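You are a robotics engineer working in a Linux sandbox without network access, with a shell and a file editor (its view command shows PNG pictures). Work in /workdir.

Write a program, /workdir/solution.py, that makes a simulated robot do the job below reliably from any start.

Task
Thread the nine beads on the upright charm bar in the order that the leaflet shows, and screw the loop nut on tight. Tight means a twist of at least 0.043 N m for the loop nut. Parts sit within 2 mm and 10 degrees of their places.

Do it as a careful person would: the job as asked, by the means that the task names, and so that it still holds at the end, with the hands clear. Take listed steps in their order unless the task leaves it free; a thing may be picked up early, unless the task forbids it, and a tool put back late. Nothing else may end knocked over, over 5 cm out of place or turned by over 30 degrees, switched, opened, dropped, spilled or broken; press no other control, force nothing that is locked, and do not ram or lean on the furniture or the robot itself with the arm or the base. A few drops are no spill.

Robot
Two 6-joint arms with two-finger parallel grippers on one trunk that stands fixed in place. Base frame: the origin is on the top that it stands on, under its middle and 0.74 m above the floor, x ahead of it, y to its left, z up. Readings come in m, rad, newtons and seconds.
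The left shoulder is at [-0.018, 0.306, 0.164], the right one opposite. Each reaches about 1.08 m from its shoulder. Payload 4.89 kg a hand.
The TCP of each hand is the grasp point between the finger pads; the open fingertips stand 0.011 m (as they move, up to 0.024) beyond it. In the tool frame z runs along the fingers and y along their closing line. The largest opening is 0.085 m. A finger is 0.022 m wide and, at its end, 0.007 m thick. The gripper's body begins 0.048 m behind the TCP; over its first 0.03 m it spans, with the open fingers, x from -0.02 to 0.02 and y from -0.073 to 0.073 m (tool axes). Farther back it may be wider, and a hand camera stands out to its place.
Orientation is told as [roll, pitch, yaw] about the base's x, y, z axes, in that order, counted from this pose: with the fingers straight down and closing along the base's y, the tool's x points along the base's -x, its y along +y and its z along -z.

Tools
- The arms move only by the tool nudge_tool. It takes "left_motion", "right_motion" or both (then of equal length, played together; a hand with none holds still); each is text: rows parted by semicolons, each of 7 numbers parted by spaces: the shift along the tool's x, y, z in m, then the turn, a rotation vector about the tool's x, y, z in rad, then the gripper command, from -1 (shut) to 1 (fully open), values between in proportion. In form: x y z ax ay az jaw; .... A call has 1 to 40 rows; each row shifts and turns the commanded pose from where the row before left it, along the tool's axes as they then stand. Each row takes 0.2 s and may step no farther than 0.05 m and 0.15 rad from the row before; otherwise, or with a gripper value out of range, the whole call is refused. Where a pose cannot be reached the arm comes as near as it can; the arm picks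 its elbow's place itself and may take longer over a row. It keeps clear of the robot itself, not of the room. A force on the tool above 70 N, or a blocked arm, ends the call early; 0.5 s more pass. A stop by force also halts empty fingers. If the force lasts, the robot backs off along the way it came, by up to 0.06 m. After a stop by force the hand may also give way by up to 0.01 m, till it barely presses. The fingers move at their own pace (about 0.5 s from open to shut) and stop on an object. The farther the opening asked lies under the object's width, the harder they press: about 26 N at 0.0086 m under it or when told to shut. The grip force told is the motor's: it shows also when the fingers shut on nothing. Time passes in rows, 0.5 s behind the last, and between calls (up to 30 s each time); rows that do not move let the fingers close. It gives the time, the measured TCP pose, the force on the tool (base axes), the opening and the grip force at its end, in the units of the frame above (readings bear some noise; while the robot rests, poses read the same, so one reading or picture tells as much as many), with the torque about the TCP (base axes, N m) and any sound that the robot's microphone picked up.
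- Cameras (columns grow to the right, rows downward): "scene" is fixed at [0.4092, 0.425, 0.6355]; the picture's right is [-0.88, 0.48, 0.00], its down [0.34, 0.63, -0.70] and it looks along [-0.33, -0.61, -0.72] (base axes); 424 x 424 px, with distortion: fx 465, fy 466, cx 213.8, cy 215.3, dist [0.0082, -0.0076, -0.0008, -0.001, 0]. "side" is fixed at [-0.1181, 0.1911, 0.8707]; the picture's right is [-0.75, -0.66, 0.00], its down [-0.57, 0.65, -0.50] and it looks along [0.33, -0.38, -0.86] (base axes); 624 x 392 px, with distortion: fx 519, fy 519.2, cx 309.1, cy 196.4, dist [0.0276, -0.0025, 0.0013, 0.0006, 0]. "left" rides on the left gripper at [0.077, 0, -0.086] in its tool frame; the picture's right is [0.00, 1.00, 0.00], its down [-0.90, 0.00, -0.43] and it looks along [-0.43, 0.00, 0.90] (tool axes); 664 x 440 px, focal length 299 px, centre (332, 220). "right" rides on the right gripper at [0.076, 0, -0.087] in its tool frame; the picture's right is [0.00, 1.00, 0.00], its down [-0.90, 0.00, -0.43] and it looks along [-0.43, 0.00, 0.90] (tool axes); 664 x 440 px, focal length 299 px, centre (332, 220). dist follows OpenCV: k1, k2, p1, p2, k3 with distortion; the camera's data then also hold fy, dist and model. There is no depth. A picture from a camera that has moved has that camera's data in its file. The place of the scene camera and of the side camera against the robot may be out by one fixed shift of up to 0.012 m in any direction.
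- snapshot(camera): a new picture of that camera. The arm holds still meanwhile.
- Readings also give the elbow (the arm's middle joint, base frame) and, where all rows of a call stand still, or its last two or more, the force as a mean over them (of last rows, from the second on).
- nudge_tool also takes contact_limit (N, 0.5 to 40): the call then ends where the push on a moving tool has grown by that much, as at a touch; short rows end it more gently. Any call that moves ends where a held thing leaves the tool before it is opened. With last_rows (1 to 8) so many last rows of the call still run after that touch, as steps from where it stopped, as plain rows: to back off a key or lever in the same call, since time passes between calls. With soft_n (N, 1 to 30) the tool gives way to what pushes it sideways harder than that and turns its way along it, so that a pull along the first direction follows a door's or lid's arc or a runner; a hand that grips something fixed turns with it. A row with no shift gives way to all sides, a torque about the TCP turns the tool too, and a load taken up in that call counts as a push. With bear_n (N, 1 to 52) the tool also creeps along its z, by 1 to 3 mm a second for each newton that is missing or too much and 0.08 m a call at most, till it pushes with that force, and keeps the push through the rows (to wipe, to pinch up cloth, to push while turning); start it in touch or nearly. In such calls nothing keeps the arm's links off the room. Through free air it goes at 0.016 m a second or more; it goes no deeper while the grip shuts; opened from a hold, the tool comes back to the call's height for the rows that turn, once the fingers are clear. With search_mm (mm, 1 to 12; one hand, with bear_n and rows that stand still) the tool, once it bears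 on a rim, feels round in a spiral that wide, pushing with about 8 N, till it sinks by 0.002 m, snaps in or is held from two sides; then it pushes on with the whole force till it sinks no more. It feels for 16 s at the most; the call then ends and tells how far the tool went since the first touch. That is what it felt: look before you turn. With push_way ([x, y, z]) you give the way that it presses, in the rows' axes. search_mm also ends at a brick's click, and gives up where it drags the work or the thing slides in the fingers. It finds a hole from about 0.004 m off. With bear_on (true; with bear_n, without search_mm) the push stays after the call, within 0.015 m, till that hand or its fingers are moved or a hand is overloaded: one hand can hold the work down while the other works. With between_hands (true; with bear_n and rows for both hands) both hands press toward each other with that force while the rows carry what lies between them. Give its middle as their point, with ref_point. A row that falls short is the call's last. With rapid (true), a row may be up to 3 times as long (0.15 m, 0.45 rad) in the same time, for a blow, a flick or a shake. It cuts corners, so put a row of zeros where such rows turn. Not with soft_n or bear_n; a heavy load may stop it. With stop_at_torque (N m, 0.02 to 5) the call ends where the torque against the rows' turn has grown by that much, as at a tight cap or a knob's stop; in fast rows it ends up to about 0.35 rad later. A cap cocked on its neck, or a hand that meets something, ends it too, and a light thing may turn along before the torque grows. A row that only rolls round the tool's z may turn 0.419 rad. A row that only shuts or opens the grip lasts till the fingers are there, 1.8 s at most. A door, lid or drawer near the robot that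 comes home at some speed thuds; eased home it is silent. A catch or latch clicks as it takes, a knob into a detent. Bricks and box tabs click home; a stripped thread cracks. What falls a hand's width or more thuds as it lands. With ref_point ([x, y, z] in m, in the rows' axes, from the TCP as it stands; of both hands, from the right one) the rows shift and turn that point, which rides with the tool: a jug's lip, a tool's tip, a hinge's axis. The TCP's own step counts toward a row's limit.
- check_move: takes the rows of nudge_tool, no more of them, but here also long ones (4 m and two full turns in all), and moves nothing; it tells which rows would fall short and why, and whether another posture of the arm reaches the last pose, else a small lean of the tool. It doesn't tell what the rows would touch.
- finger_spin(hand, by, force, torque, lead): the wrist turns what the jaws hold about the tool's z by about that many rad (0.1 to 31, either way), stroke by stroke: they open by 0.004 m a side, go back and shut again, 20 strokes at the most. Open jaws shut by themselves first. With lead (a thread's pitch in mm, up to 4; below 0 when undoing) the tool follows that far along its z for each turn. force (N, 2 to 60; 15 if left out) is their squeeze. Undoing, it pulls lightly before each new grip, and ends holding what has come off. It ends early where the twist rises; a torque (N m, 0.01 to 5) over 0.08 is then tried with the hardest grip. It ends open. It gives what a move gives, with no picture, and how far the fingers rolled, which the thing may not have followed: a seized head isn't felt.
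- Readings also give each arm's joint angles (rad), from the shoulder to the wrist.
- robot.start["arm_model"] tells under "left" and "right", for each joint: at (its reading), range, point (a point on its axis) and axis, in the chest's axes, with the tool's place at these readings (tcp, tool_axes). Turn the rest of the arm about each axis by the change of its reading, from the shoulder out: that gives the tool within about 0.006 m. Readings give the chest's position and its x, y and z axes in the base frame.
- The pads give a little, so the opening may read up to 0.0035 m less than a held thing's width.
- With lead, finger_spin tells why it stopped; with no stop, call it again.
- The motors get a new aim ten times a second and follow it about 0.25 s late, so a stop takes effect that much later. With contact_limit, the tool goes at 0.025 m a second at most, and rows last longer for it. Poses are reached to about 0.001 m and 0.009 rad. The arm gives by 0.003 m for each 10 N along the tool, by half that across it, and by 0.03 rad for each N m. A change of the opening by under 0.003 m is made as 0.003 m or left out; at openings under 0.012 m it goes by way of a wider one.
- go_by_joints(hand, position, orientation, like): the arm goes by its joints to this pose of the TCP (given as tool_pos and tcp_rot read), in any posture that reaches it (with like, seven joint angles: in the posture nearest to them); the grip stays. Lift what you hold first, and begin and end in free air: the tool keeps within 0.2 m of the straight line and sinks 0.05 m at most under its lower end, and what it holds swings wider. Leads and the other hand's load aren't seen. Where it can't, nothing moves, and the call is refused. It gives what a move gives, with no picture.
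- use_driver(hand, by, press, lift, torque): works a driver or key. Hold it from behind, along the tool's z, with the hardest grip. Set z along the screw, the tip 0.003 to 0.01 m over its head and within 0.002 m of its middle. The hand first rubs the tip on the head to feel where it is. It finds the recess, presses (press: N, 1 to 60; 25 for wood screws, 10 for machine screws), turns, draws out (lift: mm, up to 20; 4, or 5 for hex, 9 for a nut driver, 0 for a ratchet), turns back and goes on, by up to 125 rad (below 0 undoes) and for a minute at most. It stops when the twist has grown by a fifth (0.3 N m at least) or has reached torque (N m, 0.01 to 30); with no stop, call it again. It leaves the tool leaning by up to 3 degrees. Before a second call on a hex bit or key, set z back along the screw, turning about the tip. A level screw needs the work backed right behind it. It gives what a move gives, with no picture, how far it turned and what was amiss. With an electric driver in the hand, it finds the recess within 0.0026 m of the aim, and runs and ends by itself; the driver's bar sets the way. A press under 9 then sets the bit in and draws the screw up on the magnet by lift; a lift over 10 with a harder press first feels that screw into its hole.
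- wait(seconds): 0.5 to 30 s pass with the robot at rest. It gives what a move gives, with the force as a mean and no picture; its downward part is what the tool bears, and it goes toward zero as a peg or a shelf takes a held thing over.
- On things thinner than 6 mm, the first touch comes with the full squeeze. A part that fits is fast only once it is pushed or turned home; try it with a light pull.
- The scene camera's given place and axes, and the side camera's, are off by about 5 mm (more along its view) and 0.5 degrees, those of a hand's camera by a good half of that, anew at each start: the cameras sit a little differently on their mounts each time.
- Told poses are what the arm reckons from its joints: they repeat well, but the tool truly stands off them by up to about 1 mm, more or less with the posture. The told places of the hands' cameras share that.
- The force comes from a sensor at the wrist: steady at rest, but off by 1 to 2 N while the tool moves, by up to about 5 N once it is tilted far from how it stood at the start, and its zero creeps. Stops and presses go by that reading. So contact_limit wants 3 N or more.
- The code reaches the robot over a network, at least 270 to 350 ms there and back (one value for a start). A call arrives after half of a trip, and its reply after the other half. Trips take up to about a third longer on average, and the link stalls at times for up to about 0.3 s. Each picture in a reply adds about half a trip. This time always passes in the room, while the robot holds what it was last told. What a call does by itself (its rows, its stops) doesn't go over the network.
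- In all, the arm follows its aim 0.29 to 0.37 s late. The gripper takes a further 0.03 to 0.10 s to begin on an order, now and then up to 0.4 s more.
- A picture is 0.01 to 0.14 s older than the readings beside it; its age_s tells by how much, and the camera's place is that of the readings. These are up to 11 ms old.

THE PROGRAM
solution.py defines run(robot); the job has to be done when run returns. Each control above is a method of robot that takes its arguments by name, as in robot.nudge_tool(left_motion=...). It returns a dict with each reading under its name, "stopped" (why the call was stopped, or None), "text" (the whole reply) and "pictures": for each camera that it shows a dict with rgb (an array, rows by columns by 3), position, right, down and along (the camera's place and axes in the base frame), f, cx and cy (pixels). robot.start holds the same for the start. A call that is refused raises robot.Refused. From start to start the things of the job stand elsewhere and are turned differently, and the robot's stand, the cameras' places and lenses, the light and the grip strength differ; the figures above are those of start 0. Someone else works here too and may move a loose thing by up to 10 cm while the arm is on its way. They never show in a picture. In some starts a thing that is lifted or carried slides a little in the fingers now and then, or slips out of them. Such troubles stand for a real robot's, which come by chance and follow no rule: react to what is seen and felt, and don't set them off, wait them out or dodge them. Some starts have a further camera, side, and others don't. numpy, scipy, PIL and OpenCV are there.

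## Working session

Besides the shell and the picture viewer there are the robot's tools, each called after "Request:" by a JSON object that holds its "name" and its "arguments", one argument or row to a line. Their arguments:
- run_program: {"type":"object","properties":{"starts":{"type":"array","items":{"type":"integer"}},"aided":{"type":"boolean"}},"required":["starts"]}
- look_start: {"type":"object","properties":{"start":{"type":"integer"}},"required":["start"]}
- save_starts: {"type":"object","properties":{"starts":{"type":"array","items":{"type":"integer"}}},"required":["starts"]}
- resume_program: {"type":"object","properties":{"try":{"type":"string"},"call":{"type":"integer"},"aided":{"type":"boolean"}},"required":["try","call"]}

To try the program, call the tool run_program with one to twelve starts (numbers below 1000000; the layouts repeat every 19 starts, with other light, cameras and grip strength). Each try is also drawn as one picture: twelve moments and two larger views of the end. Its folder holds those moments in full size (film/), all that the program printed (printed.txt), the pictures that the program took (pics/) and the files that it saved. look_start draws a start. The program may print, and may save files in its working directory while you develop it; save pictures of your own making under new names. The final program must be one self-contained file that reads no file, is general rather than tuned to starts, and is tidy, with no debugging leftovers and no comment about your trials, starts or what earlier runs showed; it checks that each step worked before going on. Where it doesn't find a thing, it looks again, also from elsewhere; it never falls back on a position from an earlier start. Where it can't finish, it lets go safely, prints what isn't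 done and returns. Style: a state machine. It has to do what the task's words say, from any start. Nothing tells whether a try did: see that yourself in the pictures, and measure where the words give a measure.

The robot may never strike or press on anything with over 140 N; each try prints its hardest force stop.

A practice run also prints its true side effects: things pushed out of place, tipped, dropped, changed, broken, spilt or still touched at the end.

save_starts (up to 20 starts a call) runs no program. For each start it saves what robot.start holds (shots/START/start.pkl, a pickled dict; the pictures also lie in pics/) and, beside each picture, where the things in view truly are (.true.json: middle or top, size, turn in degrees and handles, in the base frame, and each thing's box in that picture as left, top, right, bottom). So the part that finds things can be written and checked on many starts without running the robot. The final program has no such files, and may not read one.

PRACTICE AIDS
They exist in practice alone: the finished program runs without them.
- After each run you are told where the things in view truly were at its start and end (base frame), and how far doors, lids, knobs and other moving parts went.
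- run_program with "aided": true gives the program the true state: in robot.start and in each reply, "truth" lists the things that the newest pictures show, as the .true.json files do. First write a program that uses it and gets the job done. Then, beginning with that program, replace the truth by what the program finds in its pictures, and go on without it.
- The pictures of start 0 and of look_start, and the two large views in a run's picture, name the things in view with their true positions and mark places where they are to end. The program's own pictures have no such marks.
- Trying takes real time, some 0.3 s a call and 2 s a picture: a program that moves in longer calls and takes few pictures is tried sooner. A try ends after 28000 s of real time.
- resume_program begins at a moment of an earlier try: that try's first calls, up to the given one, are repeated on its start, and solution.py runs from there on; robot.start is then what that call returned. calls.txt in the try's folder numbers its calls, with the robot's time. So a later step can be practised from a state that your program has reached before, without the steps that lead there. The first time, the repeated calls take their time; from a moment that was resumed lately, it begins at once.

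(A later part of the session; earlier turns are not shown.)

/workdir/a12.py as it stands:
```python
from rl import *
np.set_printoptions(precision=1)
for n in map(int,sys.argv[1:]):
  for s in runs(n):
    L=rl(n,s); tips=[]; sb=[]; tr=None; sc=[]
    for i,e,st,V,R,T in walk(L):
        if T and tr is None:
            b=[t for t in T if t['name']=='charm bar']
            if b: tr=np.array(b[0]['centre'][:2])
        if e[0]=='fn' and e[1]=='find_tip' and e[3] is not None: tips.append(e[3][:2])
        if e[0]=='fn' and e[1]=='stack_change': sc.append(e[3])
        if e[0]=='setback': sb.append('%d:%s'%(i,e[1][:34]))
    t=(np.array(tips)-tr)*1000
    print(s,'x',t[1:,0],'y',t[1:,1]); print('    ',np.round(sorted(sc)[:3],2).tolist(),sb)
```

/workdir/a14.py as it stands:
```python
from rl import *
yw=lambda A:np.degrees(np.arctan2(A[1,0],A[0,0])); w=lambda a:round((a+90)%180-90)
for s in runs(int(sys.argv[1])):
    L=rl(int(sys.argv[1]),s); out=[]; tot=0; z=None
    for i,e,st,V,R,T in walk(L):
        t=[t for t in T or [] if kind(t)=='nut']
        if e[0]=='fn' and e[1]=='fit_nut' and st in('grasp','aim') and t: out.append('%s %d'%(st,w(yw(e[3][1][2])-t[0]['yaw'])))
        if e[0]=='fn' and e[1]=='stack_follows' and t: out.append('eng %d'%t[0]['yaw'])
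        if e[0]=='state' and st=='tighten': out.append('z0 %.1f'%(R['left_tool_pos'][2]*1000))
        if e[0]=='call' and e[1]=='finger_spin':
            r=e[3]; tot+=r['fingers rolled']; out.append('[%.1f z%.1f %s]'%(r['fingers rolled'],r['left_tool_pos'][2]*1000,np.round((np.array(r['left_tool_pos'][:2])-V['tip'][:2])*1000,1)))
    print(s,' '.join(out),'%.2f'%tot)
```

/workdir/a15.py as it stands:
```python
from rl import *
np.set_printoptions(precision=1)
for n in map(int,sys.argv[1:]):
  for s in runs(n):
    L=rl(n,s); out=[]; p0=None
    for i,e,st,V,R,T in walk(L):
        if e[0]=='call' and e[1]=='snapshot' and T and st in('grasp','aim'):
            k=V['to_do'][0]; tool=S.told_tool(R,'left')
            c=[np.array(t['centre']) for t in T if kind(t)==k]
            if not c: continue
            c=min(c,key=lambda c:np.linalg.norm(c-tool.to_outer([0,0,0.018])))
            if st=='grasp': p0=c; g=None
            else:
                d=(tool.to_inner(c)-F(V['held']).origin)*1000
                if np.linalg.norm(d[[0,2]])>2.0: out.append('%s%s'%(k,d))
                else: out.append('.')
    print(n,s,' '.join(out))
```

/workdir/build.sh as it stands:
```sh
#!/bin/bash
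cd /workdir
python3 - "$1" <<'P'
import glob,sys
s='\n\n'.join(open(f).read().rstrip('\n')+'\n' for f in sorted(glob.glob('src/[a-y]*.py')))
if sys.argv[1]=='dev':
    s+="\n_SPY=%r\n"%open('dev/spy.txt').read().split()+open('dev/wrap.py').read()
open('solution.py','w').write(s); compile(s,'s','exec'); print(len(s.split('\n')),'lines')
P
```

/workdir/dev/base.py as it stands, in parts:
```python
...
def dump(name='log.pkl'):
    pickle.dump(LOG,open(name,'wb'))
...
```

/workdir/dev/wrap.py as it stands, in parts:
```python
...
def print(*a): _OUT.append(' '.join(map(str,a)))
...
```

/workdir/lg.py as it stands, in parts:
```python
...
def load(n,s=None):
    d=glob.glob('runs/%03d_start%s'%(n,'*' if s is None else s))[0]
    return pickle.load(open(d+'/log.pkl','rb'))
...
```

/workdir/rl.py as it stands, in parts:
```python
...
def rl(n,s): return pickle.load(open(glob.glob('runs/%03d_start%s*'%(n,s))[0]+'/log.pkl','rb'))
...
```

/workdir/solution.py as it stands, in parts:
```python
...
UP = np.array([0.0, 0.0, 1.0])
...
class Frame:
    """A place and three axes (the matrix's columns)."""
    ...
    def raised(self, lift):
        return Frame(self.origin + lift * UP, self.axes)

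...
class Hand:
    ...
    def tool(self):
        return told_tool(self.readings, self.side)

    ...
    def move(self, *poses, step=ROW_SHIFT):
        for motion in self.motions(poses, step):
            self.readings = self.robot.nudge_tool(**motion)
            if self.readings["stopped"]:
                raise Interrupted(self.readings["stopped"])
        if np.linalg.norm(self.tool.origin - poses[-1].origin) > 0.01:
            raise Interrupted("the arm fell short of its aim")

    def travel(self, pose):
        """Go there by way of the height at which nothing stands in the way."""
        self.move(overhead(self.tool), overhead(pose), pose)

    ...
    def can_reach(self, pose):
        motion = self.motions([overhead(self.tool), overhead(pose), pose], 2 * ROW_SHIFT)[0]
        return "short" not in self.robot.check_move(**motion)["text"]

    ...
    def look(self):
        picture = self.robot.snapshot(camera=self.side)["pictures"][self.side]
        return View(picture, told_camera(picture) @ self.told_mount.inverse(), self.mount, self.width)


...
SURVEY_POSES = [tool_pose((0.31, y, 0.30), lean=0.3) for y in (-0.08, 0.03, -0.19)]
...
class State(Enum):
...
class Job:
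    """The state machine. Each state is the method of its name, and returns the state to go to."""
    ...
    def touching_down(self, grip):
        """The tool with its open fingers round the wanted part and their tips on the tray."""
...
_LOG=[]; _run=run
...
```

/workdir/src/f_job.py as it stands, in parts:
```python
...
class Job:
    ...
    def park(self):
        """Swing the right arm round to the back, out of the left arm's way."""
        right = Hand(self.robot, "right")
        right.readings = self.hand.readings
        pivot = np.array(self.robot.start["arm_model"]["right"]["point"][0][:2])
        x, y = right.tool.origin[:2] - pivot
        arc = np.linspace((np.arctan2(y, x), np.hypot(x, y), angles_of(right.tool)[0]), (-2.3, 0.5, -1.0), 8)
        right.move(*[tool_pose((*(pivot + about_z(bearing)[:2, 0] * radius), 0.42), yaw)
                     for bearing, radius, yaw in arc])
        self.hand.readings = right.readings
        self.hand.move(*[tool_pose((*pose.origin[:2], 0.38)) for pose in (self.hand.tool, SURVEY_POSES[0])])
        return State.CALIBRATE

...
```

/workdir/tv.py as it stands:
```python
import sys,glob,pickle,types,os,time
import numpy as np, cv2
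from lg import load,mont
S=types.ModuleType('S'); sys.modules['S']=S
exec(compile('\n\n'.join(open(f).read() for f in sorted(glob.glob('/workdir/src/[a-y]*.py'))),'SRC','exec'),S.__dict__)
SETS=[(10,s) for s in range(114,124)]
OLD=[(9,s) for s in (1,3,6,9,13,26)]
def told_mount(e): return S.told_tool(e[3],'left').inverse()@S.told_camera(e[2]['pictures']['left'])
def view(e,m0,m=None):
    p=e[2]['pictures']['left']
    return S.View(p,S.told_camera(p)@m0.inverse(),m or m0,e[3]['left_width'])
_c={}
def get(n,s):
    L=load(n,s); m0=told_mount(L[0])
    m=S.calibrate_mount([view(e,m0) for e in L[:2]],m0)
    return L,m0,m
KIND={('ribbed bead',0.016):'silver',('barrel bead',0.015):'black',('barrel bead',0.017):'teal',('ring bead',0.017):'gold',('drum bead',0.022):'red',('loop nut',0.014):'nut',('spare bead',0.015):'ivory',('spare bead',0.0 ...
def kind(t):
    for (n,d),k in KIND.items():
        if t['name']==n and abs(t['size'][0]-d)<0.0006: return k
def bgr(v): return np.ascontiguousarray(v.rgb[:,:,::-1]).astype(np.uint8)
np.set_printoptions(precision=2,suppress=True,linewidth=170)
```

Request:
{"name": "run_program", "arguments": {
  "starts": [300,301,302,303,304,305],
  "aided": true
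}}

```text
start 300: the program ran to its end; ended at 595 s after 246 calls; force stops 0; side effects: none; picture: runs/015_start300/film.png
truly, at the start (base frame, m): ribbed bead middle [0.26, 0.12, 0.008], turned -96.0 degrees; barrel bead middle [0.168, -0.2, 0.011], turned -91.0 degrees; ring bead middle [0.305, 0.067, 0.008], turned -96.0 degrees; barrel bead middle [0.219, -0.153, 0.01], turned -91.0 degrees; drum bead middle [0.21, 0.125, 0.012], turned -96.0 degrees; barrel bead middle [0.205, 0.078, 0.01], turned -96.0 degrees; ring bead middle [0.218, -0.201, 0.008], turned -91.0 degrees; barrel bead middle [0.269, -0.154, 0.011], turned -91.0 degrees; ribbed bead middle [0.268, -0.202, 0.008], turned -91.0 degrees; loop nut middle [0.169, -0.152, 0.017], turned -66.0 degrees; collar leaflet middle [0.509, 0.445, 0.133], turned -90.0 degrees; charm leaflet middle [0.547, -0.099, 0.133], turned -88.0 degrees; square stone middle [0.325, 0.235, 0.01], turned -117.0 degrees; spare stone middle [0.328, 0.286, 0.01], turned -70.0 degrees; spare bead middle [0.31, 0.115, 0.011], turned -96.0 degrees; drop stone middle [0.276, 0.236, 0.01], turned -66.0 degrees
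truly, at the end (base frame, m): ribbed bead middle [0.26, -0.042, 0.075], turned -97.0 degrees; barrel bead middle [0.26, -0.043, 0.154], turned -88.0 degrees; ring bead middle [0.26, -0.043, 0.143], turned -95.0 degrees; barrel bead middle [0.26, -0.042, 0.106], turned -103.0 degrees; drum bead middle [0.26, -0.042, 0.119], turned -123.0 degrees; barrel bead middle [0.26, -0.042, 0.133], turned -139.0 degrees; ring bead middle [0.26, -0.042, 0.096], turned -91.0 degrees; barrel bead middle [0.26, -0.042, 0.085], turned -132.0 degrees; ribbed bead middle [0.26, -0.043, 0.164], turned -85.0 degrees; loop nut middle [0.26, -0.043, 0.183], turned -88.0 degrees; charm bar middle [0.26, -0.042, 0.094], turned -89.0 degrees; spare bead middle [0.255, 0.073, 0.01], turned -96.0 degrees; bead tray middle [0.257, 0.096, 0.005], turned -96.0 degrees; bead tray middle [0.218, -0.177, 0.005], turned -91.0 degrees; spare bead middle [0.31, 0.115, 0.011], turned -96.0 degrees; charm leaflet middle [0.547, -0.099, 0.133], turned -88.0 degrees
['Done.'] 4 setbacks

start 301: the program ran to its end; ended at 585 s after 240 calls; force stops 0; side effects: none; picture: runs/015_start301/film.png
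truly, at the start (base frame, m): ribbed bead middle [0.189, 0.106, 0.008], turned -78.0 degrees; barrel bead middle [0.17, -0.229, 0.011], turned -84.0 degrees; ring bead middle [0.248, 0.069, 0.008], turned -78.0 degrees; barrel bead middle [0.215, -0.176, 0.01], turned -84.0 degrees; drum bead middle [0.141, 0.095, 0.012], turned -78.0 degrees; barrel bead middle [0.151, 0.048, 0.01], turned -78.0 degrees; ring bead middle [0.219, -0.224, 0.008], turned -84.0 degrees; barrel bead middle [0.264, -0.171, 0.011], turned -84.0 degrees; ribbed bead middle [0.269, -0.219, 0.008], turned -84.0 degrees; loop nut middle [0.165, -0.181, 0.017], turned -59.0 degrees; charm leaflet middle [0.496, -0.096, 0.133], turned -87.0 degrees; charm bar middle [0.26, -0.042, 0.094], turned -90.0 degrees; bead tray middle [0.217, -0.2, 0.005], turned -84.0 degrees; square stone middle [0.325, 0.235, 0.01], turned -117.0 degrees; spare stone middle [0.328, 0.286, 0.01], turned -70.0 degrees; drop stone middle [0.276, 0.236, 0.01], turned -66.0 degrees
truly, at the end (base frame, m): ribbed bead middle [0.26, -0.041, 0.075], turned -77.0 degrees; barrel bead middle [0.26, -0.043, 0.154], turned -68.0 degrees; ring bead middle [0.26, -0.043, 0.143], turned -76.0 degrees; barrel bead middle [0.26, -0.042, 0.106], turned -102.0 degrees; drum bead middle [0.26, -0.043, 0.119], turned -34.0 degrees; barrel bead middle [0.26, -0.043, 0.133], turned -84.0 degrees; ring bead middle [0.26, -0.042, 0.096], turned -88.0 degrees; barrel bead middle [0.26, -0.041, 0.085], turned -27.0 degrees; ribbed bead middle [0.261, -0.043, 0.164], turned -82.0 degrees; loop nut middle [0.26, -0.044, 0.183], turned -90.0 degrees; charm bar middle [0.26, -0.042, 0.094], turned -90.0 degrees; spare bead middle [0.2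, 0.059, 0.01], turned -78.0 degrees; charm leaflet middle [0.496, -0.096, 0.133], turned -87.0 degrees; bead tray middle [0.195, 0.082, 0.005], turned -78.0 degrees; spare bead middle [0.238, 0.116, 0.011], turned -78.0 degrees; bead tray middle [0.217, -0.2, 0.005], turned -85.0 degrees
['Done.'] 3 setbacks

start 302: the program ran to its end; ended at 610 s after 245 calls; force stops 0; side effects: none; picture: runs/015_start302/film.png
truly, at the start (base frame, m): ribbed bead middle [0.231, 0.115, 0.008], turned -73.0 degrees; barrel bead middle [0.206, -0.242, 0.011], turned -68.0 degrees; ring bead middle [0.293, 0.084, 0.008], turned -73.0 degrees; barrel bead middle [0.234, -0.178, 0.01], turned -68.0 degrees; drum bead middle [0.183, 0.1, 0.012], turned -73.0 degrees; barrel bead middle [0.197, 0.055, 0.01], turned -73.0 degrees; ring bead middle [0.252, -0.223, 0.008], turned -68.0 degrees; barrel bead middle [0.28, -0.159, 0.011], turned -68.0 degrees; ribbed bead middle [0.298, -0.204, 0.008], turned -68.0 degrees; loop nut middle [0.187, -0.197, 0.017], turned -43.0 degrees; collar leaflet middle [0.509, 0.445, 0.133], turned -90.0 degrees; square stone middle [0.325, 0.235, 0.01], turned -117.0 degrees; spare stone middle [0.328, 0.286, 0.01], turned -70.0 degrees; charm leaflet middle [0.521, -0.108, 0.133], turned -98.0 degrees; drop stone middle [0.276, 0.236, 0.01], turned -66.0 degrees; spare bead middle [0.278, 0.13, 0.011], turned -73.0 degrees
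truly, at the end (base frame, m): ribbed bead middle [0.26, -0.041, 0.075], turned -71.0 degrees; barrel bead middle [0.26, -0.044, 0.154], turned -66.0 degrees; ring bead middle [0.259, -0.043, 0.143], turned -71.0 degrees; barrel bead middle [0.259, -0.042, 0.106], turned -68.0 degrees; drum bead middle [0.259, -0.043, 0.119], turned -69.0 degrees; barrel bead middle [0.26, -0.043, 0.133], turned -12.0 degrees; ring bead middle [0.26, -0.042, 0.096], turned -54.0 degrees; barrel bead middle [0.26, -0.042, 0.085], turned -46.0 degrees; ribbed bead middle [0.26, -0.044, 0.164], turned -66.0 degrees; loop nut middle [0.26, -0.044, 0.183], turned -91.0 degrees; charm bar middle [0.26, -0.042, 0.094], turned -90.0 degrees; spare bead middle [0.245, 0.069, 0.01], turned -73.0 degrees; bead tray middle [0.238, 0.092, 0.005], turned -73.0 degrees; bead tray middle [0.243, -0.201, 0.005], turned -68.0 degrees; spare bead middle [0.278, 0.13, 0.011], turned -73.0 degrees; charm leaflet middle [0.521, -0.108, 0.133], turned -98.0 degrees
['Done.'] 3 setbacks

start 303: the program ran to its end; ended at 602 s after 259 calls; force stops 0; side effects: none; picture: runs/015_start303/film.png
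truly, at the start (base frame, m): ribbed bead middle [0.214, 0.121, 0.008], turned -85.0 degrees; barrel bead middle [0.236, -0.205, 0.011], turned -89.0 degrees; ring bead middle [0.268, 0.078, 0.008], turned -85.0 degrees; barrel bead middle [0.284, -0.156, 0.01], turned -89.0 degrees; drum bead middle [0.165, 0.117, 0.012], turned -85.0 degrees; barrel bead middle [0.169, 0.069, 0.01], turned -85.0 degrees; ring bead middle [0.286, -0.204, 0.008], turned -89.0 degrees; barrel bead middle [0.334, -0.154, 0.011], turned -89.0 degrees; ribbed bead middle [0.336, -0.202, 0.008], turned -89.0 degrees; loop nut middle [0.234, -0.157, 0.017], turned -64.0 degrees; charm leaflet middle [0.533, -0.134, 0.133], turned -83.0 degrees; collar leaflet middle [0.509, 0.445, 0.133], turned -90.0 degrees; square stone middle [0.325, 0.235, 0.01], turned -117.0 degrees; spare stone middle [0.328, 0.286, 0.01], turned -70.0 degrees; drop stone middle [0.276, 0.236, 0.01], turned -66.0 degrees; spare bead middle [0.264, 0.125, 0.011], turned -85.0 degrees
truly, at the end (base frame, m): ribbed bead middle [0.26, -0.042, 0.075], turned -82.0 degrees; barrel bead middle [0.26, -0.045, 0.154], turned -90.0 degrees; ring bead middle [0.26, -0.044, 0.143], turned -86.0 degrees; barrel bead middle [0.26, -0.044, 0.133], turned -90.0 degrees; drum bead middle [0.26, -0.043, 0.119], turned -36.0 degrees; barrel bead middle [0.26, -0.043, 0.106], turned -80.0 degrees; ring bead middle [0.26, -0.042, 0.096], turned -87.0 degrees; barrel bead middle [0.26, -0.042, 0.085], turned -101.0 degrees; ribbed bead middle [0.26, -0.045, 0.164], turned -88.0 degrees; loop nut middle [0.26, -0.045, 0.183], turned -93.0 degrees; charm bar middle [0.26, -0.042, 0.094], turned -90.0 degrees; spare bead middle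 [0.218, 0.073, 0.01], turned -85.0 degrees; bead tray middle [0.285, -0.18, 0.005], turned -89.0 degrees; bead tray middle [0.216, 0.097, 0.005], turned -85.0 degrees; spare bead middle [0.264, 0.125, 0.011], turned -85.0 degrees; charm leaflet middle [0.533, -0.134, 0.133], turned -83.0 degrees
['Done.'] 3 setbacks

start 304: the program ran to its end; ended at 595 s after 298 calls; force stops 0; side effects: none; picture: runs/015_start304/film.png
truly, at the start (base frame, m): ribbed bead middle [0.235, 0.038, 0.008], turned -92.0 degrees; barrel bead middle [0.122, -0.305, 0.011], turned -89.0 degrees; ring bead middle [0.283, -0.012, 0.008], turned -92.0 degrees; barrel bead middle [0.171, -0.256, 0.01], turned -89.0 degrees; drum bead middle [0.185, 0.04, 0.012], turned -92.0 degrees; barrel bead middle [0.183, -0.008, 0.01], turned -92.0 degrees; ring bead middle [0.172, -0.304, 0.008], turned -89.0 degrees; barrel bead middle [0.221, -0.255, 0.011], turned -89.0 degrees; ribbed bead middle [0.222, -0.303, 0.008], turned -89.0 degrees; loop nut middle [0.121, -0.257, 0.017], turned -64.0 degrees; charm leaflet middle [0.488, -0.128, 0.133], turned -91.0 degrees; charm bar middle [0.26, -0.142, 0.094], turned -90.0 degrees; spare bead middle [0.285, 0.036, 0.011], turned -92.0 degrees; square stone middle [0.325, 0.135, 0.01], turned -117.0 degrees
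truly, at the end (base frame, m): ribbed bead middle [0.26, -0.141, 0.075], turned -90.0 degrees; barrel bead middle [0.26, -0.142, 0.085], turned -17.0 degrees; ring bead middle [0.26, -0.143, 0.143], turned -91.0 degrees; barrel bead middle [0.26, -0.143, 0.133], turned -102.0 degrees; drum bead middle [0.26, -0.142, 0.119], turned -46.0 degrees; barrel bead middle [0.26, -0.142, 0.106], turned -94.0 degrees; ring bead middle [0.26, -0.142, 0.096], turned 1.0 degrees; barrel bead middle [0.26, -0.143, 0.154], turned -147.0 degrees; ribbed bead middle [0.26, -0.143, 0.164], turned -86.0 degrees; loop nut middle [0.26, -0.143, 0.183], turned -94.0 degrees; charm bar middle [0.26, -0.142, 0.094], turned -89.0 degrees; charm leaflet middle [0.488, -0.128, 0.133], turned -91.0 degrees; spare bead middle [0.233, -0.01, 0.01], turned -92.0 degrees; bead tray middle [0.234, 0.014, 0.005], turned -92.0 degrees; bead tray middle [0.172, -0.281, 0.005], turned -89.0 degrees; spare bead middle [0.285, 0.036, 0.011], turned -92.0 degrees
['Done.'] 2 setbacks

start 305: the program ran to its end; ended at 573 s after 242 calls; force stops 0; side effects: none; picture: runs/015_start305/film.png
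truly, at the start (base frame, m): ribbed bead middle [0.272, 0.077, 0.008], turned -79.0 degrees; barrel bead middle [0.157, -0.239, 0.011], turned -111.0 degrees; ring bead middle [0.331, 0.039, 0.008], turned -79.0 degrees; barrel bead middle [0.221, -0.211, 0.01], turned -111.0 degrees; drum bead middle [0.223, 0.067, 0.012], turned -79.0 degrees; barrel bead middle [0.233, 0.02, 0.01], turned -79.0 degrees; ring bead middle [0.204, -0.256, 0.008], turned -111.0 degrees; barrel bead middle [0.267, -0.229, 0.011], turned -111.0 degrees; ribbed bead middle [0.25, -0.274, 0.008], turned -111.0 degrees; loop nut middle [0.174, -0.194, 0.017], turned -86.0 degrees; charm leaflet middle [0.525, -0.103, 0.133], turned -90.0 degrees; square stone middle [0.375, 0.185, 0.01], turned -117.0 degrees; spare bead middle [0.322, 0.087, 0.011], turned -79.0 degrees; spare stone middle [0.378, 0.236, 0.01], turned -70.0 degrees; drop stone middle [0.326, 0.186, 0.01], turned -66.0 degrees; charm bar middle [0.31, -0.092, 0.094], turned -90.0 degrees
truly, at the end (base frame, m): ribbed bead middle [0.31, -0.092, 0.075], turned -75.0 degrees; barrel bead middle [0.31, -0.093, 0.154], turned -43.0 degrees; ring bead middle [0.31, -0.093, 0.143], turned -79.0 degrees; barrel bead middle [0.31, -0.092, 0.106], turned -123.0 degrees; drum bead middle [0.31, -0.093, 0.119], turned -34.0 degrees; barrel bead middle [0.31, -0.093, 0.133], turned -81.0 degrees; ring bead middle [0.31, -0.092, 0.096], turned -97.0 degrees; barrel bead middle [0.31, -0.092, 0.085], turned -118.0 degrees; ribbed bead middle [0.31, -0.094, 0.164], turned -113.0 degrees; loop nut middle [0.31, -0.094, 0.183], turned -92.0 degrees; charm bar middle [0.31, -0.092, 0.094], turned -89.0 degrees; charm leaflet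 middle [0.525, -0.103, 0.133], turned -90.0 degrees; spare bead middle [0.282, 0.03, 0.01], turned -79.0 degrees; bead tray middle [0.277, 0.053, 0.005], turned -79.0 degrees; spare bead middle [0.322, 0.086, 0.011], turned -79.0 degrees; bead tray middle [0.212, -0.234, 0.005], turned -111.0 degrees
['Done.'] 3 setbacks
```

```bash
cd /workdir; sed -i "s/stack_change/new_bead_shows/; s/np.round(sorted(sc)\[:3\],2).tolist(),//" a12.py; python3 a12.py 15 | grep -v " x "; python3 a14.py 15; python3 a15.py 15; grep -c . runs/015_start304/calls.txt; awk '{print $2,$3}' runs/015_start304/calls.txt | head -5; grep -c check_move runs/015*/calls.txt
```

```text
     ['38:that is ivory, not silver', "140:the teal part isn't where it was s", '182:the fingers need more room', '316:that is nut, not silver']
     ['38:that is ivory, not silver', "264:the black part isn't where it was ", '306:that is nut, not silver']
     ['166:the fingers need more room', '298:that is nut, not silver', '309:that is ivory, not silver']
     ['39:that is ivory, not silver', "220:the bead didn't go over the bar's ", '332:that is nut, not silver']
     ['78:the fingers came down on something', '357:that is ivory, not silver']
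     ['38:that is ivory, not silver', "263:the black part isn't where it was ", '305:that is nut, not silver']
300 grasp -3 aim -6 eng -90 z0 202.0 [6.3 z201.4 [-0.9  2.6]] [6.3 z200.9 [-2.4  1.9]] [6.3 z200.1 [-1.5  2.9]] [6.3 z199.1 [-1.2  3.1]] [6.3 z197.9 [-0.8  3.2]] [6.3 z197.9 [-0.6  2.8]] [0.1 z197.7 [-1.   2.9]] 37.80
301 grasp -6 aim -4 eng -91 z0 202.7 [6.3 z201.2 [-2.   2.4]] [6.3 z199.8 [-1.4  2.8]] [6.3 z199.7 [-2.9  2.9]] [6.3 z199.6 [-0.5  3.2]] [6.3 z198.4 [-1.7  1.7]] [6.1 z197.2 [-1.8  3.3]] [0.1 z197.9 [-1.8  2.5]] 37.63
302 grasp -5 aim -5 eng -91 z0 202.1 [6.3 z201.4 [-1.1  2.5]] [6.3 z200.2 [-0.7  2.3]] [6.3 z199.8 [-1.1  3.7]] [6.3 z198.8 [-1.8  2.9]] [6.3 z197.5 [-1.3  3.4]] [5.8 z197.5 [-0.6  3. ]] [0.1 z197.7 [-0.9  2.4]] 37.30
303 grasp -2 aim -6 eng -94 z0 201.8 [6.3 z200.8 [-1.6  3.1]] [6.3 z200.9 [-1.2  3.8]] [6.3 z199.3 [-1.5  3. ]] [6.3 z199.0 [-1.3  4.2]] [6.3 z199.0 [-2.   3.3]] [6.1 z197.2 [-0.9  3.5]] [0.0 z198.3 [-1.5  2.2]] 37.54
304 grasp 4 aim -5 eng -96 z0 202.8 [6.3 z200.9 [-0.3  3.3]] [6.3 z200.8 [0.3 2.2]] [6.3 z199.7 [-0.3  4.2]] [6.3 z199.7 [0.6 3. ]] [6.3 z198.7 [0.2 3.2]] [5.3 z198.2 [0.7 3.2]] [0.1 z198.3 [-0.2  2.8]] 36.84
305 grasp -1 aim -5 eng -93 z0 201.9 [6.3 z201.5 [1.2 3.6]] [6.3 z200.6 [1. 3.]] [6.3 z199.4 [1.5 3.4]] [6.3 z199.5 [0.8 1. ]] [6.3 z198.3 [0.6 3.5]] [6.3 z198.0 [0.8 3.7]] [0.1 z198.0 [-0.5  2.7]] 37.82
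15 300 . . . . . . . . . .
15 301 . . . . . . . . . .
15 302 . black[-1.8 -0.4  1.1] . . . . . . . .
15 303 . . . . . . . . . . .
15 304 . . . . . . . . . .
15 305 silver[-2.2  0.2  0.3] . . . red[-2.1  0.2  3.3] . . . . .
298
5.5 s
8.1 s
10.0 s
10.3 s
12.5 s
runs/015_start300/calls.txt:15
runs/015_start301/calls.txt:13
runs/015_start302/calls.txt:14
runs/015_start303/calls.txt:14
runs/015_start304/calls.txt:71
runs/015_start305/calls.txt:13
```

```bash
cd /workdir && python3 rl.py 15 304 58 175 black | grep -v "check row\|check.*short" | cut -c1-200; python3 rl.py 15 304 58 175 black | grep check | sed -n '1,3p' 
```

```text
58   fn new_bead_shows True
59 == survey 60.5 black place [0.2341 0.0381] grip [0. 0.]
60   #36 nudge_  [ 0.3098 -0.0796  0.3002] [0.0, 0.298, 0.0] 0.0853 [-0.5, -0.5, -0.8] 
61   #37 snap [([0.122, -0.305, 0.011], 0), ([0.221, -0.255, 0.011], 0)]
62 == approach 63.4 black place [ 0.1268 -0.3017] grip None
69   #44 check every row is in reach
70   #45 nudge_  [ 0.1268 -0.3019  0.0702] [-0.002, 0.003, -2.093] 0.028 [-0.2, 0.0, 0.0] 
71   #46 snap [([0.122, -0.305, 0.011], 0), ([0.221, -0.255, 0.011], 0)]
72   fn fit_bead (array([ 0.1219, -0.3057,  0.0105]), np.float64(1.82), np.float32(0.72))
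73   fn identify ('black', array([ 0.1219, -0.3057,  0.0105]))
74 == grasp 71.7 black place [ 0.1219 -0.3057] grip [-2.09  0.  ]
75   #47 nudge_  [ 0.1241 -0.3039  0.062 ] [-0.002, 0.002, -2.091] 0.028 [-0.1, 0.3, 0.0] 
76   #48 nudge_  [ 0.1241 -0.3038  0.0622] [-0.002, 0.002, -2.091] 0.028 [0.2, 0.3, 0.1] 
77   #49 nudge_ 3.0 [ 0.1241 -0.3044  0.0567] [-0.002, 0.002, -2.091] 0.028 [-0.4, -0.1, -0.1] 
78 !! the fingers came down on something
79 == approach 80.1 black place [ 0.1219 -0.3057] grip None
119   #89 check every row is in reach
120   #90 nudge_  [ 0.1207 -0.3023  0.225 ] [-0.002, -0.157, -1.307] 0.028 [0.3, 0.2, -0.5] 
121   #91 nudge_ 6.0 [ 0.1213 -0.3036  0.0718] [0.0, -0.148, -1.309] 0.028 [0.3, 0.4, 0.0] 
122   #92 snap [([0.122, -0.305, 0.011], 0), ([0.221, -0.255, 0.011], 0)]
123   fn fit_bead (array([ 0.1225, -0.3049,  0.0105]), np.float64(1.74), np.float32(0.75))
124   fn identify ('black', array([ 0.1225, -0.3049,  0.0105]))
132 == grasp 102.4 black place [ 0.1225 -0.3049] grip [-1.31 -0.15]
133   #100 nudge_  [ 0.1221 -0.3025  0.0587] [0.0, -0.148, -1.309] 0.028 [0.0, 0.4, -0.2] 
134   #101 nudge_ 3.0 [ 0.122  -0.302   0.0291] [0.0, -0.148, -1.309] 0.028 [0.2, 0.0, 0.0] stopped in row 18 (left hand): the force on the tool changed by as muc
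135   #102 nudge_  [ 0.1221 -0.3025  0.0313] [-0.002, -0.157, -1.309] 0.028 [0.4, 0.2, -0.2] 
136   #103 snap [([0.122, -0.306, 0.011], 0), ([0.221, -0.256, 0.011], 0)]
137   fn fit_bead (array([ 0.1221, -0.3045,  0.0113]), np.float64(1.37), np.float32(0.63))
138   #104 nudge_  [ 0.1219 -0.3026  0.0311] [-0.002, -0.157, -1.309] 0.0147 [0.5, 0.4, -0.2] 
139 == aim 113.7 black place [ 0.1225 -0.3049] grip [-1.31 -0.15]
140   #105 nudge_  [ 0.2584 -0.1434  0.2252] [0.0, -0.005, -0.001] 0.0147 [-0.1, 0.0, -0.7] 
141   #106 snap [([0.258, -0.144, 0.205], 9), ([0.221, -0.256, 0.011], 0)]
142   fn find_tip [ 0.2595 -0.1437  0.175 ]
143   fn fit_held_bead (array([ 0.2572, -0.1433,  0.2055]), np.float64(1.61), 0.0)
144 == thread_bead 117.8 black place [ 0.1225 -0.3049] grip [-1.31 -0.15]
145   #107 nudge_  [ 0.258  -0.1434  0.2172] [-0.002, -0.154, -0.002] 0.0147 [0.0, 0.2, -0.6] 
146   #108 nudge_ 3.0 [ 0.258  -0.1436  0.1899] [-0.002, -0.154, -0.002] 0.0147 [0.4, 0.2, -0.1] 
147   #109 nudge_ 4.0 [ 0.2582 -0.1435  0.1399] [0.002, -0.162, -0.001] 0.0147 [-0.1, 0.7, -0.2] 
148   #110 nudge_  [ 0.2582 -0.1436  0.14  ] [0.002, -0.162, -0.001] 0.0147 [-0.1, 1.0, -0.3] 
149   #111 nudge_  [ 0.2582 -0.1435  0.14  ] [0.002, -0.162, -0.001] 0.0328 [0.1, 0.4, -0.3] 
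150 == check_bead 129.2 black place [ 0.1225 -0.3049] grip [-1.31 -0.15]
151   #112 nudge_  [ 0.2599 -0.1436  0.225 ] [-0.003, 0.006, 0.002] 0.0328 [-0.2, 0.0, -0.7] 
152   #113 snap [([0.26, -0.143, 0.085], 3), ([0.221, -0.256, 0.011], 0)]
153   fn new_bead_shows True
154 == survey 131.3 gold place [ 0.1225 -0.3049] grip [-1.31 -0.15]
155   #114 nudge_  [ 0.3095 -0.08    0.3003] [0.0, 0.295, 0.002] 0.0848 [-0.6, -0.5, -0.9] 
156   #115 snap [([0.26, -0.143, 0.085], 3), ([0.221, -0.256, 0.011], 0)]
157 == approach 134.2 gold place [ 0.1729 -0.3029] grip None
164   #122 check every row is in reach
165   #123 nudge_  [ 0.1722 -0.3029  0.0695] [-0.002, 0.004, -1.572] 0.03 [-0.2, -0.1, -0.4] 
166   #124 snap [([0.26, -0.143, 0.085], 3), ([0.221, -0.256, 0.011], 0)]
167   fn fit_bead (array([ 0.172 , -0.3047,  0.008 ]), np.float64(1.88), np.float32(0.65))
168   fn identify ('gold', array([ 0.172 , -0.3047,  0.008 ]))
169 == grasp 141.6 gold place [ 0.172  -0.3047] grip [-1.57  0.  ]
170   #125 nudge_  [ 0.1726 -0.3046  0.0572] [0.001, -0.005, -1.572] 0.03 [0.0, 0.2, -0.3] 
171   #126 nudge_ 3.0 [ 0.1723 -0.3049  0.0277] [0.001, -0.005, -1.572] 0.03 [0.1, 0.0, 0.5] stopped in row 18 (left hand): the force on the tool changed by as muc
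172   #127 nudge_  [ 0.1721 -0.3039  0.0296] [-0.002, 0.002, -1.573] 0.03 [-0.3, 0.0, -0.5] 
173   #128 snap [([0.26, -0.143, 0.085], 3), ([0.221, -0.256, 0.011], 0)]
174   fn fit_bead (array([ 0.1724, -0.3047,  0.0088]), np.float64(1.76), np.float32(0.58))
175   #129 nudge_  [ 0.1721 -0.304   0.0297] [-0.002, 0.002, -1.573] 0.0168 [-0.2, -0.1, -0.5] 
63   #38 check left hand would fall short: row 7, 8 (row 7: the arm would meet the other arm; short by 0.
64   #39 check left hand would fall short: row 8 (row 8: the arm would meet the robot's body; short by 0.
65   #40 check left hand would fall short: row 7, 8 (row 7: the arm would meet the other arm; short by 0.
```

```bash
cd /workdir && python3 rl.py 15 303 208 226 teal | cut -c1-200;  python3 rl.py 15 305 165 190 red | cut -c1-200
```

```text
208   #126 nudge_  [ 0.2843 -0.1554  0.03  ] [-0.007, -0.004, 0.002] 0.03 [-0.8, 0.0, 0.4] 
209   #127 snap [([0.284, -0.156, 0.01], 0), ([0.26, -0.044, 0.106], 3)]
210   fn fit_bead (array([ 0.2835, -0.1559,  0.0112]), np.float64(1.41), np.float32(0.99))
211   #128 nudge_  [ 0.2842 -0.1553  0.03  ] [-0.007, -0.004, 0.002] 0.0168 [-0.7, -0.4, 0.2] 
212 == aim 220.8 teal place [ 0.2843 -0.1559] grip [0. 0.]
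213   #129 nudge_  [ 0.2608 -0.0472  0.2249] [0.002, 0.005, -0.009] 0.0168 [-0.3, -0.6, 0.2] 
214   #130 snap [([0.261, -0.047, 0.205], 1), ([0.26, -0.044, 0.106], 3)]
215   fn find_tip [ 0.2607 -0.0459  0.175 ]
216   fn fit_held_bead (array([ 0.2606, -0.0472,  0.2063]), np.float64(1.76), 0.0)
217 == thread_bead 223.5 teal place [ 0.2843 -0.1559] grip [0. 0.]
218   #131 nudge_  [ 0.2619 -0.0463  0.2153] [-0.002, -0.005, 0.003] 0.0168 [-0.7, -0.4, 0.4] 
219   #132 nudge_ 3.0 [ 0.2619 -0.0467  0.199 ] [-0.009, -0.002, 0.004] 0.0168 [-1.2, -0.3, 0.9] stopped in row 11 (left hand): the force on the tool changed by as muc
220 !! the bead didn't go over the bar's tip
221 == put_down 228.2 teal place [ 0.2843 -0.1559] grip [0. 0.]
222   #133 nudge_  [ 0.309  -0.0796  0.301 ] [0.0, 0.293, 0.003] 0.0168 [0.4, -0.3, 0.0] 
223   #134 snap [([0.304, -0.079, 0.282], 17), ([0.261, -0.044, 0.106], 3)]
224   #135 check every row is in reach
225   #136 nudge_  [ 0.2847 -0.1551  0.0404] [-0.007, -0.002, 0.002] 0.0168 [-0.6, -0.8, 0.1] 
226   #137 nudge_ 3.0 [ 0.2853 -0.1564  0.0299] [-0.007, -0.002, 0.002] 0.0168 [-0.4, -0.3, 0.7] stopped in row 8 (left hand): the force on the tool changed by as much
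165   #99 snap [([0.224, 0.067, 0.012], 0)]
166 == approach 174.2 red place [0.2243 0.0679] grip None
167   #100 check every row is in reach
168   #101 nudge_  [0.2248 0.0684 0.0693] [0.0, -0.002, -0.791] 0.0351 [-0.3, -0.2, -0.5] 
169   #102 snap [([0.224, 0.067, 0.012], 0)]
170   fn fit_bead (array([0.2223, 0.0681, 0.012 ]), np.float64(1.5), np.float32(0.91))
171   fn identify ('red', array([0.2223, 0.0681, 0.012 ]))
172 == grasp 178.8 red place [0.2223 0.0681] grip [-0.79  0.  ]
173   #103 nudge_  [0.2221 0.0676 0.0566] [0.0, -0.004, -0.78] 0.0351 [0.6, 0.1, 0.6] 
174   #104 nudge_ 3.0 [0.2227 0.0671 0.027 ] [0.0, 0.009, -0.791] 0.0351 [0.3, -0.1, 0.6] stopped in row 18 (left hand): the force on the tool changed by as muc
175   #105 nudge_  [0.2221 0.0683 0.029 ] [0.0, -0.003, -0.78] 0.0351 [-0.1, -0.6, 0.5] 
176   #106 snap [([0.224, 0.067, 0.012], 0)]
177   fn fit_bead (array([0.2219, 0.0677, 0.0124]), np.float64(1.32), np.float32(0.94))
178   #107 nudge_  [0.2222 0.0682 0.0291] [0.0, -0.003, -0.782] 0.0216 [0.0, -0.5, 0.8] 
179 == aim 188.3 red place [0.2223 0.0681] grip [-0.79  0.  ]
180   #108 nudge_  [ 0.3089 -0.0952  0.225 ] [0.002, 0.002, 0.0] 0.0216 [0.4, 0.3, -0.3] 
181   #109 snap [([0.311, -0.095, 0.205], 0)]
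182   fn find_tip [ 0.3093 -0.096   0.175 ]
183   fn fit_held_bead (array([ 0.3076, -0.0952,  0.2074]), np.float64(1.43), 0.0)
184 == thread_bead 191.7 red place [0.2223 0.0681] grip [-0.79  0.  ]
185   #110 nudge_  [ 0.3109 -0.0959  0.2153] [-0.007, -0.007, 0.0] 0.0216 [0.3, -0.9, -0.4] 
186   #111 nudge_ 3.0 [ 0.3098 -0.096   0.19  ] [0.002, -0.007, 0.009] 0.0216 [0.0, -0.3, -0.2] 
187   #112 nudge_ 4.0 [ 0.3093 -0.095   0.1487] [0.005, 0.002, 0.009] 0.0216 [-0.1, 1.8, -0.6] stopped in row 10 (left hand): the force on the tool changed by as muc
188   #113 nudge_  [ 0.309  -0.0952  0.1495] [0.005, 0.002, 0.009] 0.0216 [-0.1, 2.5, -0.2] 
189   #114 nudge_  [ 0.31   -0.0966  0.1494] [0.005, 0.004, 0.0] 0.0405 [0.2, -0.8, -0.4] 
190 == check_bead 202.5 red place [0.2223 0.0681] grip [-0.79  0.  ]
```

```bash
cd /workdir && cat > dev/x2.py <<'E'
def _exp(self):
    self.to_do=['nut']; self.hand.opening=0.03; res={}
    for x in (0.06,0.08,0.10,0.12,0.14):
        for y in (0.12,0.0,-0.1,-0.2,-0.26,-0.32,-0.38):
            self.place=np.array([x,y])
            for lean in (0,0.3,-0.3,0.55,-0.55):
                ok=[k for k in range(-7,4) if self.hand.can_reach(self.touching_down((k*np.pi/6,lean)))]
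                res[x,y,lean]=ok
                if len(ok)>=4 and lean==0: break
    _pk.dump(res,open('reach.pkl','wb')); del _LOG[:]
    return State.DONE
Job.calibrate=_exp
E
./build.sh dev; cat dev/x2.py >> solution.py
```

```text
1124 lines
```

Request:
{"name": "run_program", "arguments": {
  "starts": [304],
  "aided": true
}}

```text
start 304: the program ran to its end; ended at 270 s after 915 calls; force stops 0; side effects: none; picture: runs/016_start304/film.png
truly, at the start (base frame, m): ribbed bead middle [0.235, 0.038, 0.008], turned -92.0 degrees; barrel bead middle [0.122, -0.305, 0.011], turned -89.0 degrees; ring bead middle [0.283, -0.012, 0.008], turned -92.0 degrees; barrel bead middle [0.171, -0.256, 0.01], turned -89.0 degrees; drum bead middle [0.185, 0.04, 0.012], turned -92.0 degrees; barrel bead middle [0.183, -0.008, 0.01], turned -92.0 degrees; ring bead middle [0.172, -0.304, 0.008], turned -89.0 degrees; barrel bead middle [0.221, -0.255, 0.011], turned -89.0 degrees; ribbed bead middle [0.222, -0.303, 0.008], turned -89.0 degrees; loop nut middle [0.121, -0.257, 0.017], turned -64.0 degrees; charm leaflet middle [0.488, -0.128, 0.133], turned -91.0 degrees; charm bar middle [0.26, -0.142, 0.094], turned -90.0 degrees; spare bead middle [0.285, 0.036, 0.011], turned -92.0 degrees; square stone middle [0.325, 0.135, 0.01], turned -117.0 degrees
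truly, at the end (base frame, m): ribbed bead middle [0.235, 0.038, 0.008], turned -92.0 degrees; barrel bead middle [0.122, -0.305, 0.011], turned -89.0 degrees; ring bead middle [0.283, -0.012, 0.008], turned -92.0 degrees; barrel bead middle [0.171, -0.256, 0.01], turned -89.0 degrees; drum bead middle [0.185, 0.04, 0.012], turned -92.0 degrees; barrel bead middle [0.183, -0.008, 0.01], turned -92.0 degrees; ring bead middle [0.172, -0.304, 0.008], turned -89.0 degrees; barrel bead middle [0.221, -0.255, 0.011], turned -89.0 degrees; ribbed bead middle [0.222, -0.303, 0.008], turned -89.0 degrees; loop nut middle [0.121, -0.257, 0.017], turned -64.0 degrees; charm bar middle [0.26, -0.142, 0.094], turned -90.0 degrees; charm leaflet middle [0.488, -0.128, 0.133], turned -91.0 degrees; spare bead middle [0.233, -0.01, 0.01], turned -92.0 degrees; spare bead middle [0.285, 0.036, 0.011], turned -92.0 degrees; bead tray middle [0.234, 0.014, 0.005], turned -92.0 degrees; square stone middle [0.325, 0.135, 0.01], turned -117.0 degrees
['Not done: nut'] 0 setbacks
```

```bash
cd /workdir && python3 - <<'E'
import pickle
r=pickle.load(open('runs/016_start304/reach.pkl','rb'))
for x in (0.06,0.08,0.10,0.12,0.14):
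    print(x,' | '.join('%.2f:'%y+'/'.join(str(len(r[x,y,l])) for l in (0,0.3,-0.3,0.55,-0.55) if (x,y,l) in r) for y in (0.12,0.0,-0.1,-0.2,-0.26,-0.32,-0.38)))
for k in r:
    if k[0] in(0.08,0.1) and k[1] in (-0.26,-0.32): print(k,r[k])
E
```

```text
0.06 0.12:11 | 0.00:0/0/1/1/1 | -0.10:11 | -0.20:11 | -0.26:4 | -0.32:0/0/0/0/0 | -0.38:0/0/0/0/0
0.08 0.12:11 | 0.00:5 | -0.10:11 | -0.20:11 | -0.26:3/3/4/4/4 | -0.32:0/0/0/0/0 | -0.38:0/0/0/0/0
0.1 0.12:11 | 0.00:5 | -0.10:11 | -0.20:11 | -0.26:7 | -0.32:0/0/0/0/0 | -0.38:0/0/0/0/0
0.12 0.12:11 | 0.00:11 | -0.10:11 | -0.20:11 | -0.26:5 | -0.32:0/0/1/2/2 | -0.38:0/0/0/0/0
0.14 0.12:11 | 0.00:11 | -0.10:11 | -0.20:11 | -0.26:11 | -0.32:0/0/2/2/2 | -0.38:0/0/0/0/0
(0.08, -0.26, 0) [-4, -3, -2]
(0.08, -0.26, 0.3) [1, 2, 3]
(0.08, -0.26, -0.3) [-5, -4, -3, -2]
(0.08, -0.26, 0.55) [-7, 1, 2, 3]
(0.08, -0.26, -0.55) [-5, -4, -3, -1]
(0.08, -0.32, 0) []
(0.08, -0.32, 0.3) []
(0.08, -0.32, -0.3) []
(0.08, -0.32, 0.55) []
(0.08, -0.32, -0.55) []
(0.1, -0.26, 0) [-7, -5, -4, -3, -2, -1, 1]
(0.1, -0.32, 0) []
(0.1, -0.32, 0.3) []
(0.1, -0.32, -0.3) []
(0.1, -0.32, 0.55) []
(0.1, -0.32, -0.55) []
```

```bash
cd /workdir && python3 - <<'E'
import pickle,collections,re
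from rl import *
L=rl(15,304); c=collections.Counter()
for e in L:
    if e[0]=='call' and e[1]=='check_move': c[re.sub(r'[-0-9.]+','#',e[3]['text'])[:260]]+=1
for k,v in c.most_common(6): print(v,k)
m=pickle.load(open('shots/3/start.pkl','rb'))['arm_model']['right']; print({k:m[k] for k in ('range','point')})
E
```

```text
18 left hand would fall short: row #, # (row #: the arm would meet the other arm; short by # m and # rad; no clear posture reaches the last pose from here; it does with the tool turned by [#, #, #] rad about the base axes)
18 left hand would fall short: row #, # (row #: the arm would meet the other arm; short by # m and # rad; no clear posture reaches the last pose from here)
12 every row is in reach
10 left hand would fall short: row # (row #: the arm would meet the robot's body; short by # m and # rad; no clear posture reaches the last pose from here; it does with the tool turned by [#, #, #] rad about the base axes)
7 left hand would fall short: row # (row #: the arm would meet the other arm; short by # m and # rad; no clear posture reaches the last pose from here; it does with the tool turned by [#, #, #] rad about the base axes)
3 left hand would fall short: row #, #, # (row #: the arm would meet the other arm; short by # m and # rad; no clear posture reaches the last pose from here)
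{'range': [[-2.96706, 2.96706], [-1.65806, 1.95477], [0.0, 0.0], [0.03491, 2.86234], [-1.15192, 4.76475], [-2.96706, 2.96706], [-3.05433, 3.05433]], 'point': [[0.06, -0.42, 0.0], [0.0633, -0.282, 0.0], [0.0633, -0.282, 0.0], [-0.0172, -0.4112, 0.4179], [0.3727, -0.4205, 0.3786], [0.3758, -0.2935, 0.3786], [0.4757, -0.2961, 0.2785]]}
```

View /workdir/runs/015_start304/film.png

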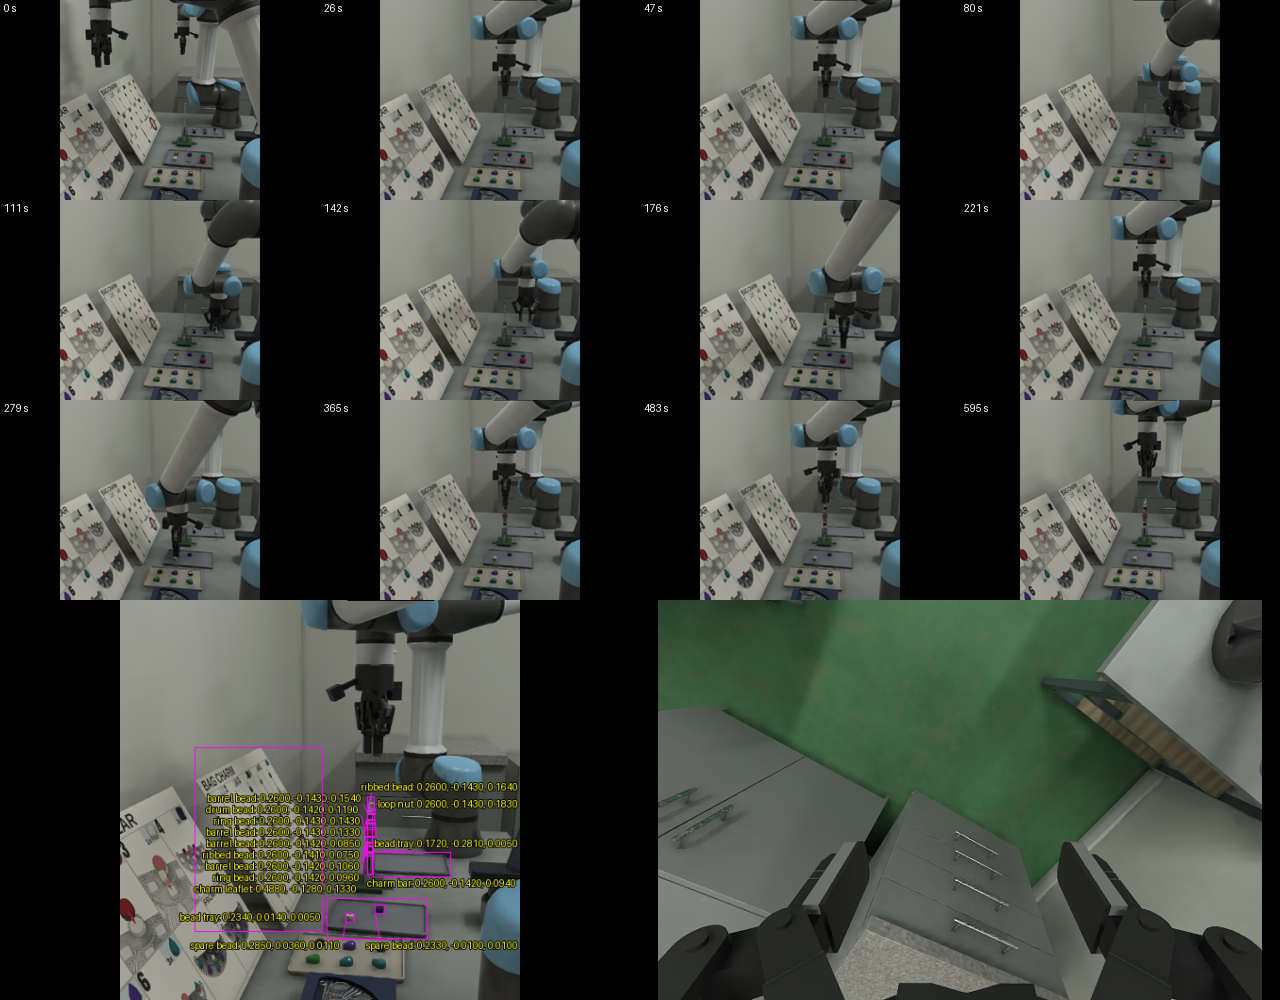

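```bash
cd /workdir && cat > dev/x3.py <<'E'
_N=[0]
def _exp(self):
    hand=self.hand; k=_N[0]; _N[0]+=1
    h=(0.02,0.05,0.1,0.19)[(k+int(abs(self.upright_tip[1])*1e4))%4]
    p=hand.tool.raised(h)
    hand.move(p)
    d=(self.tip-p.origin)*[1,1,0]; d*=0.03/np.linalg.norm(d)
    hand.opening=0.04
    try: hand.move(Frame(p.origin+(d if h>0.15 else 0.03*UP),p.axes))
    except Interrupted: pass
    self.robot.wait(seconds=3)
    hand.travel(SURVEY_POSES[0]); hand.look()
    _LOG.append(('drop',self.wanted,h,self.place.copy()))
    self.to_do.pop(0); self.setbacks=self.searches=0
    return State.SURVEY if self.to_do else State.DONE
Job.aim=_exp
E
./build.sh dev; cat dev/x3.py >> solution.py
```

```text
1124 lines
```

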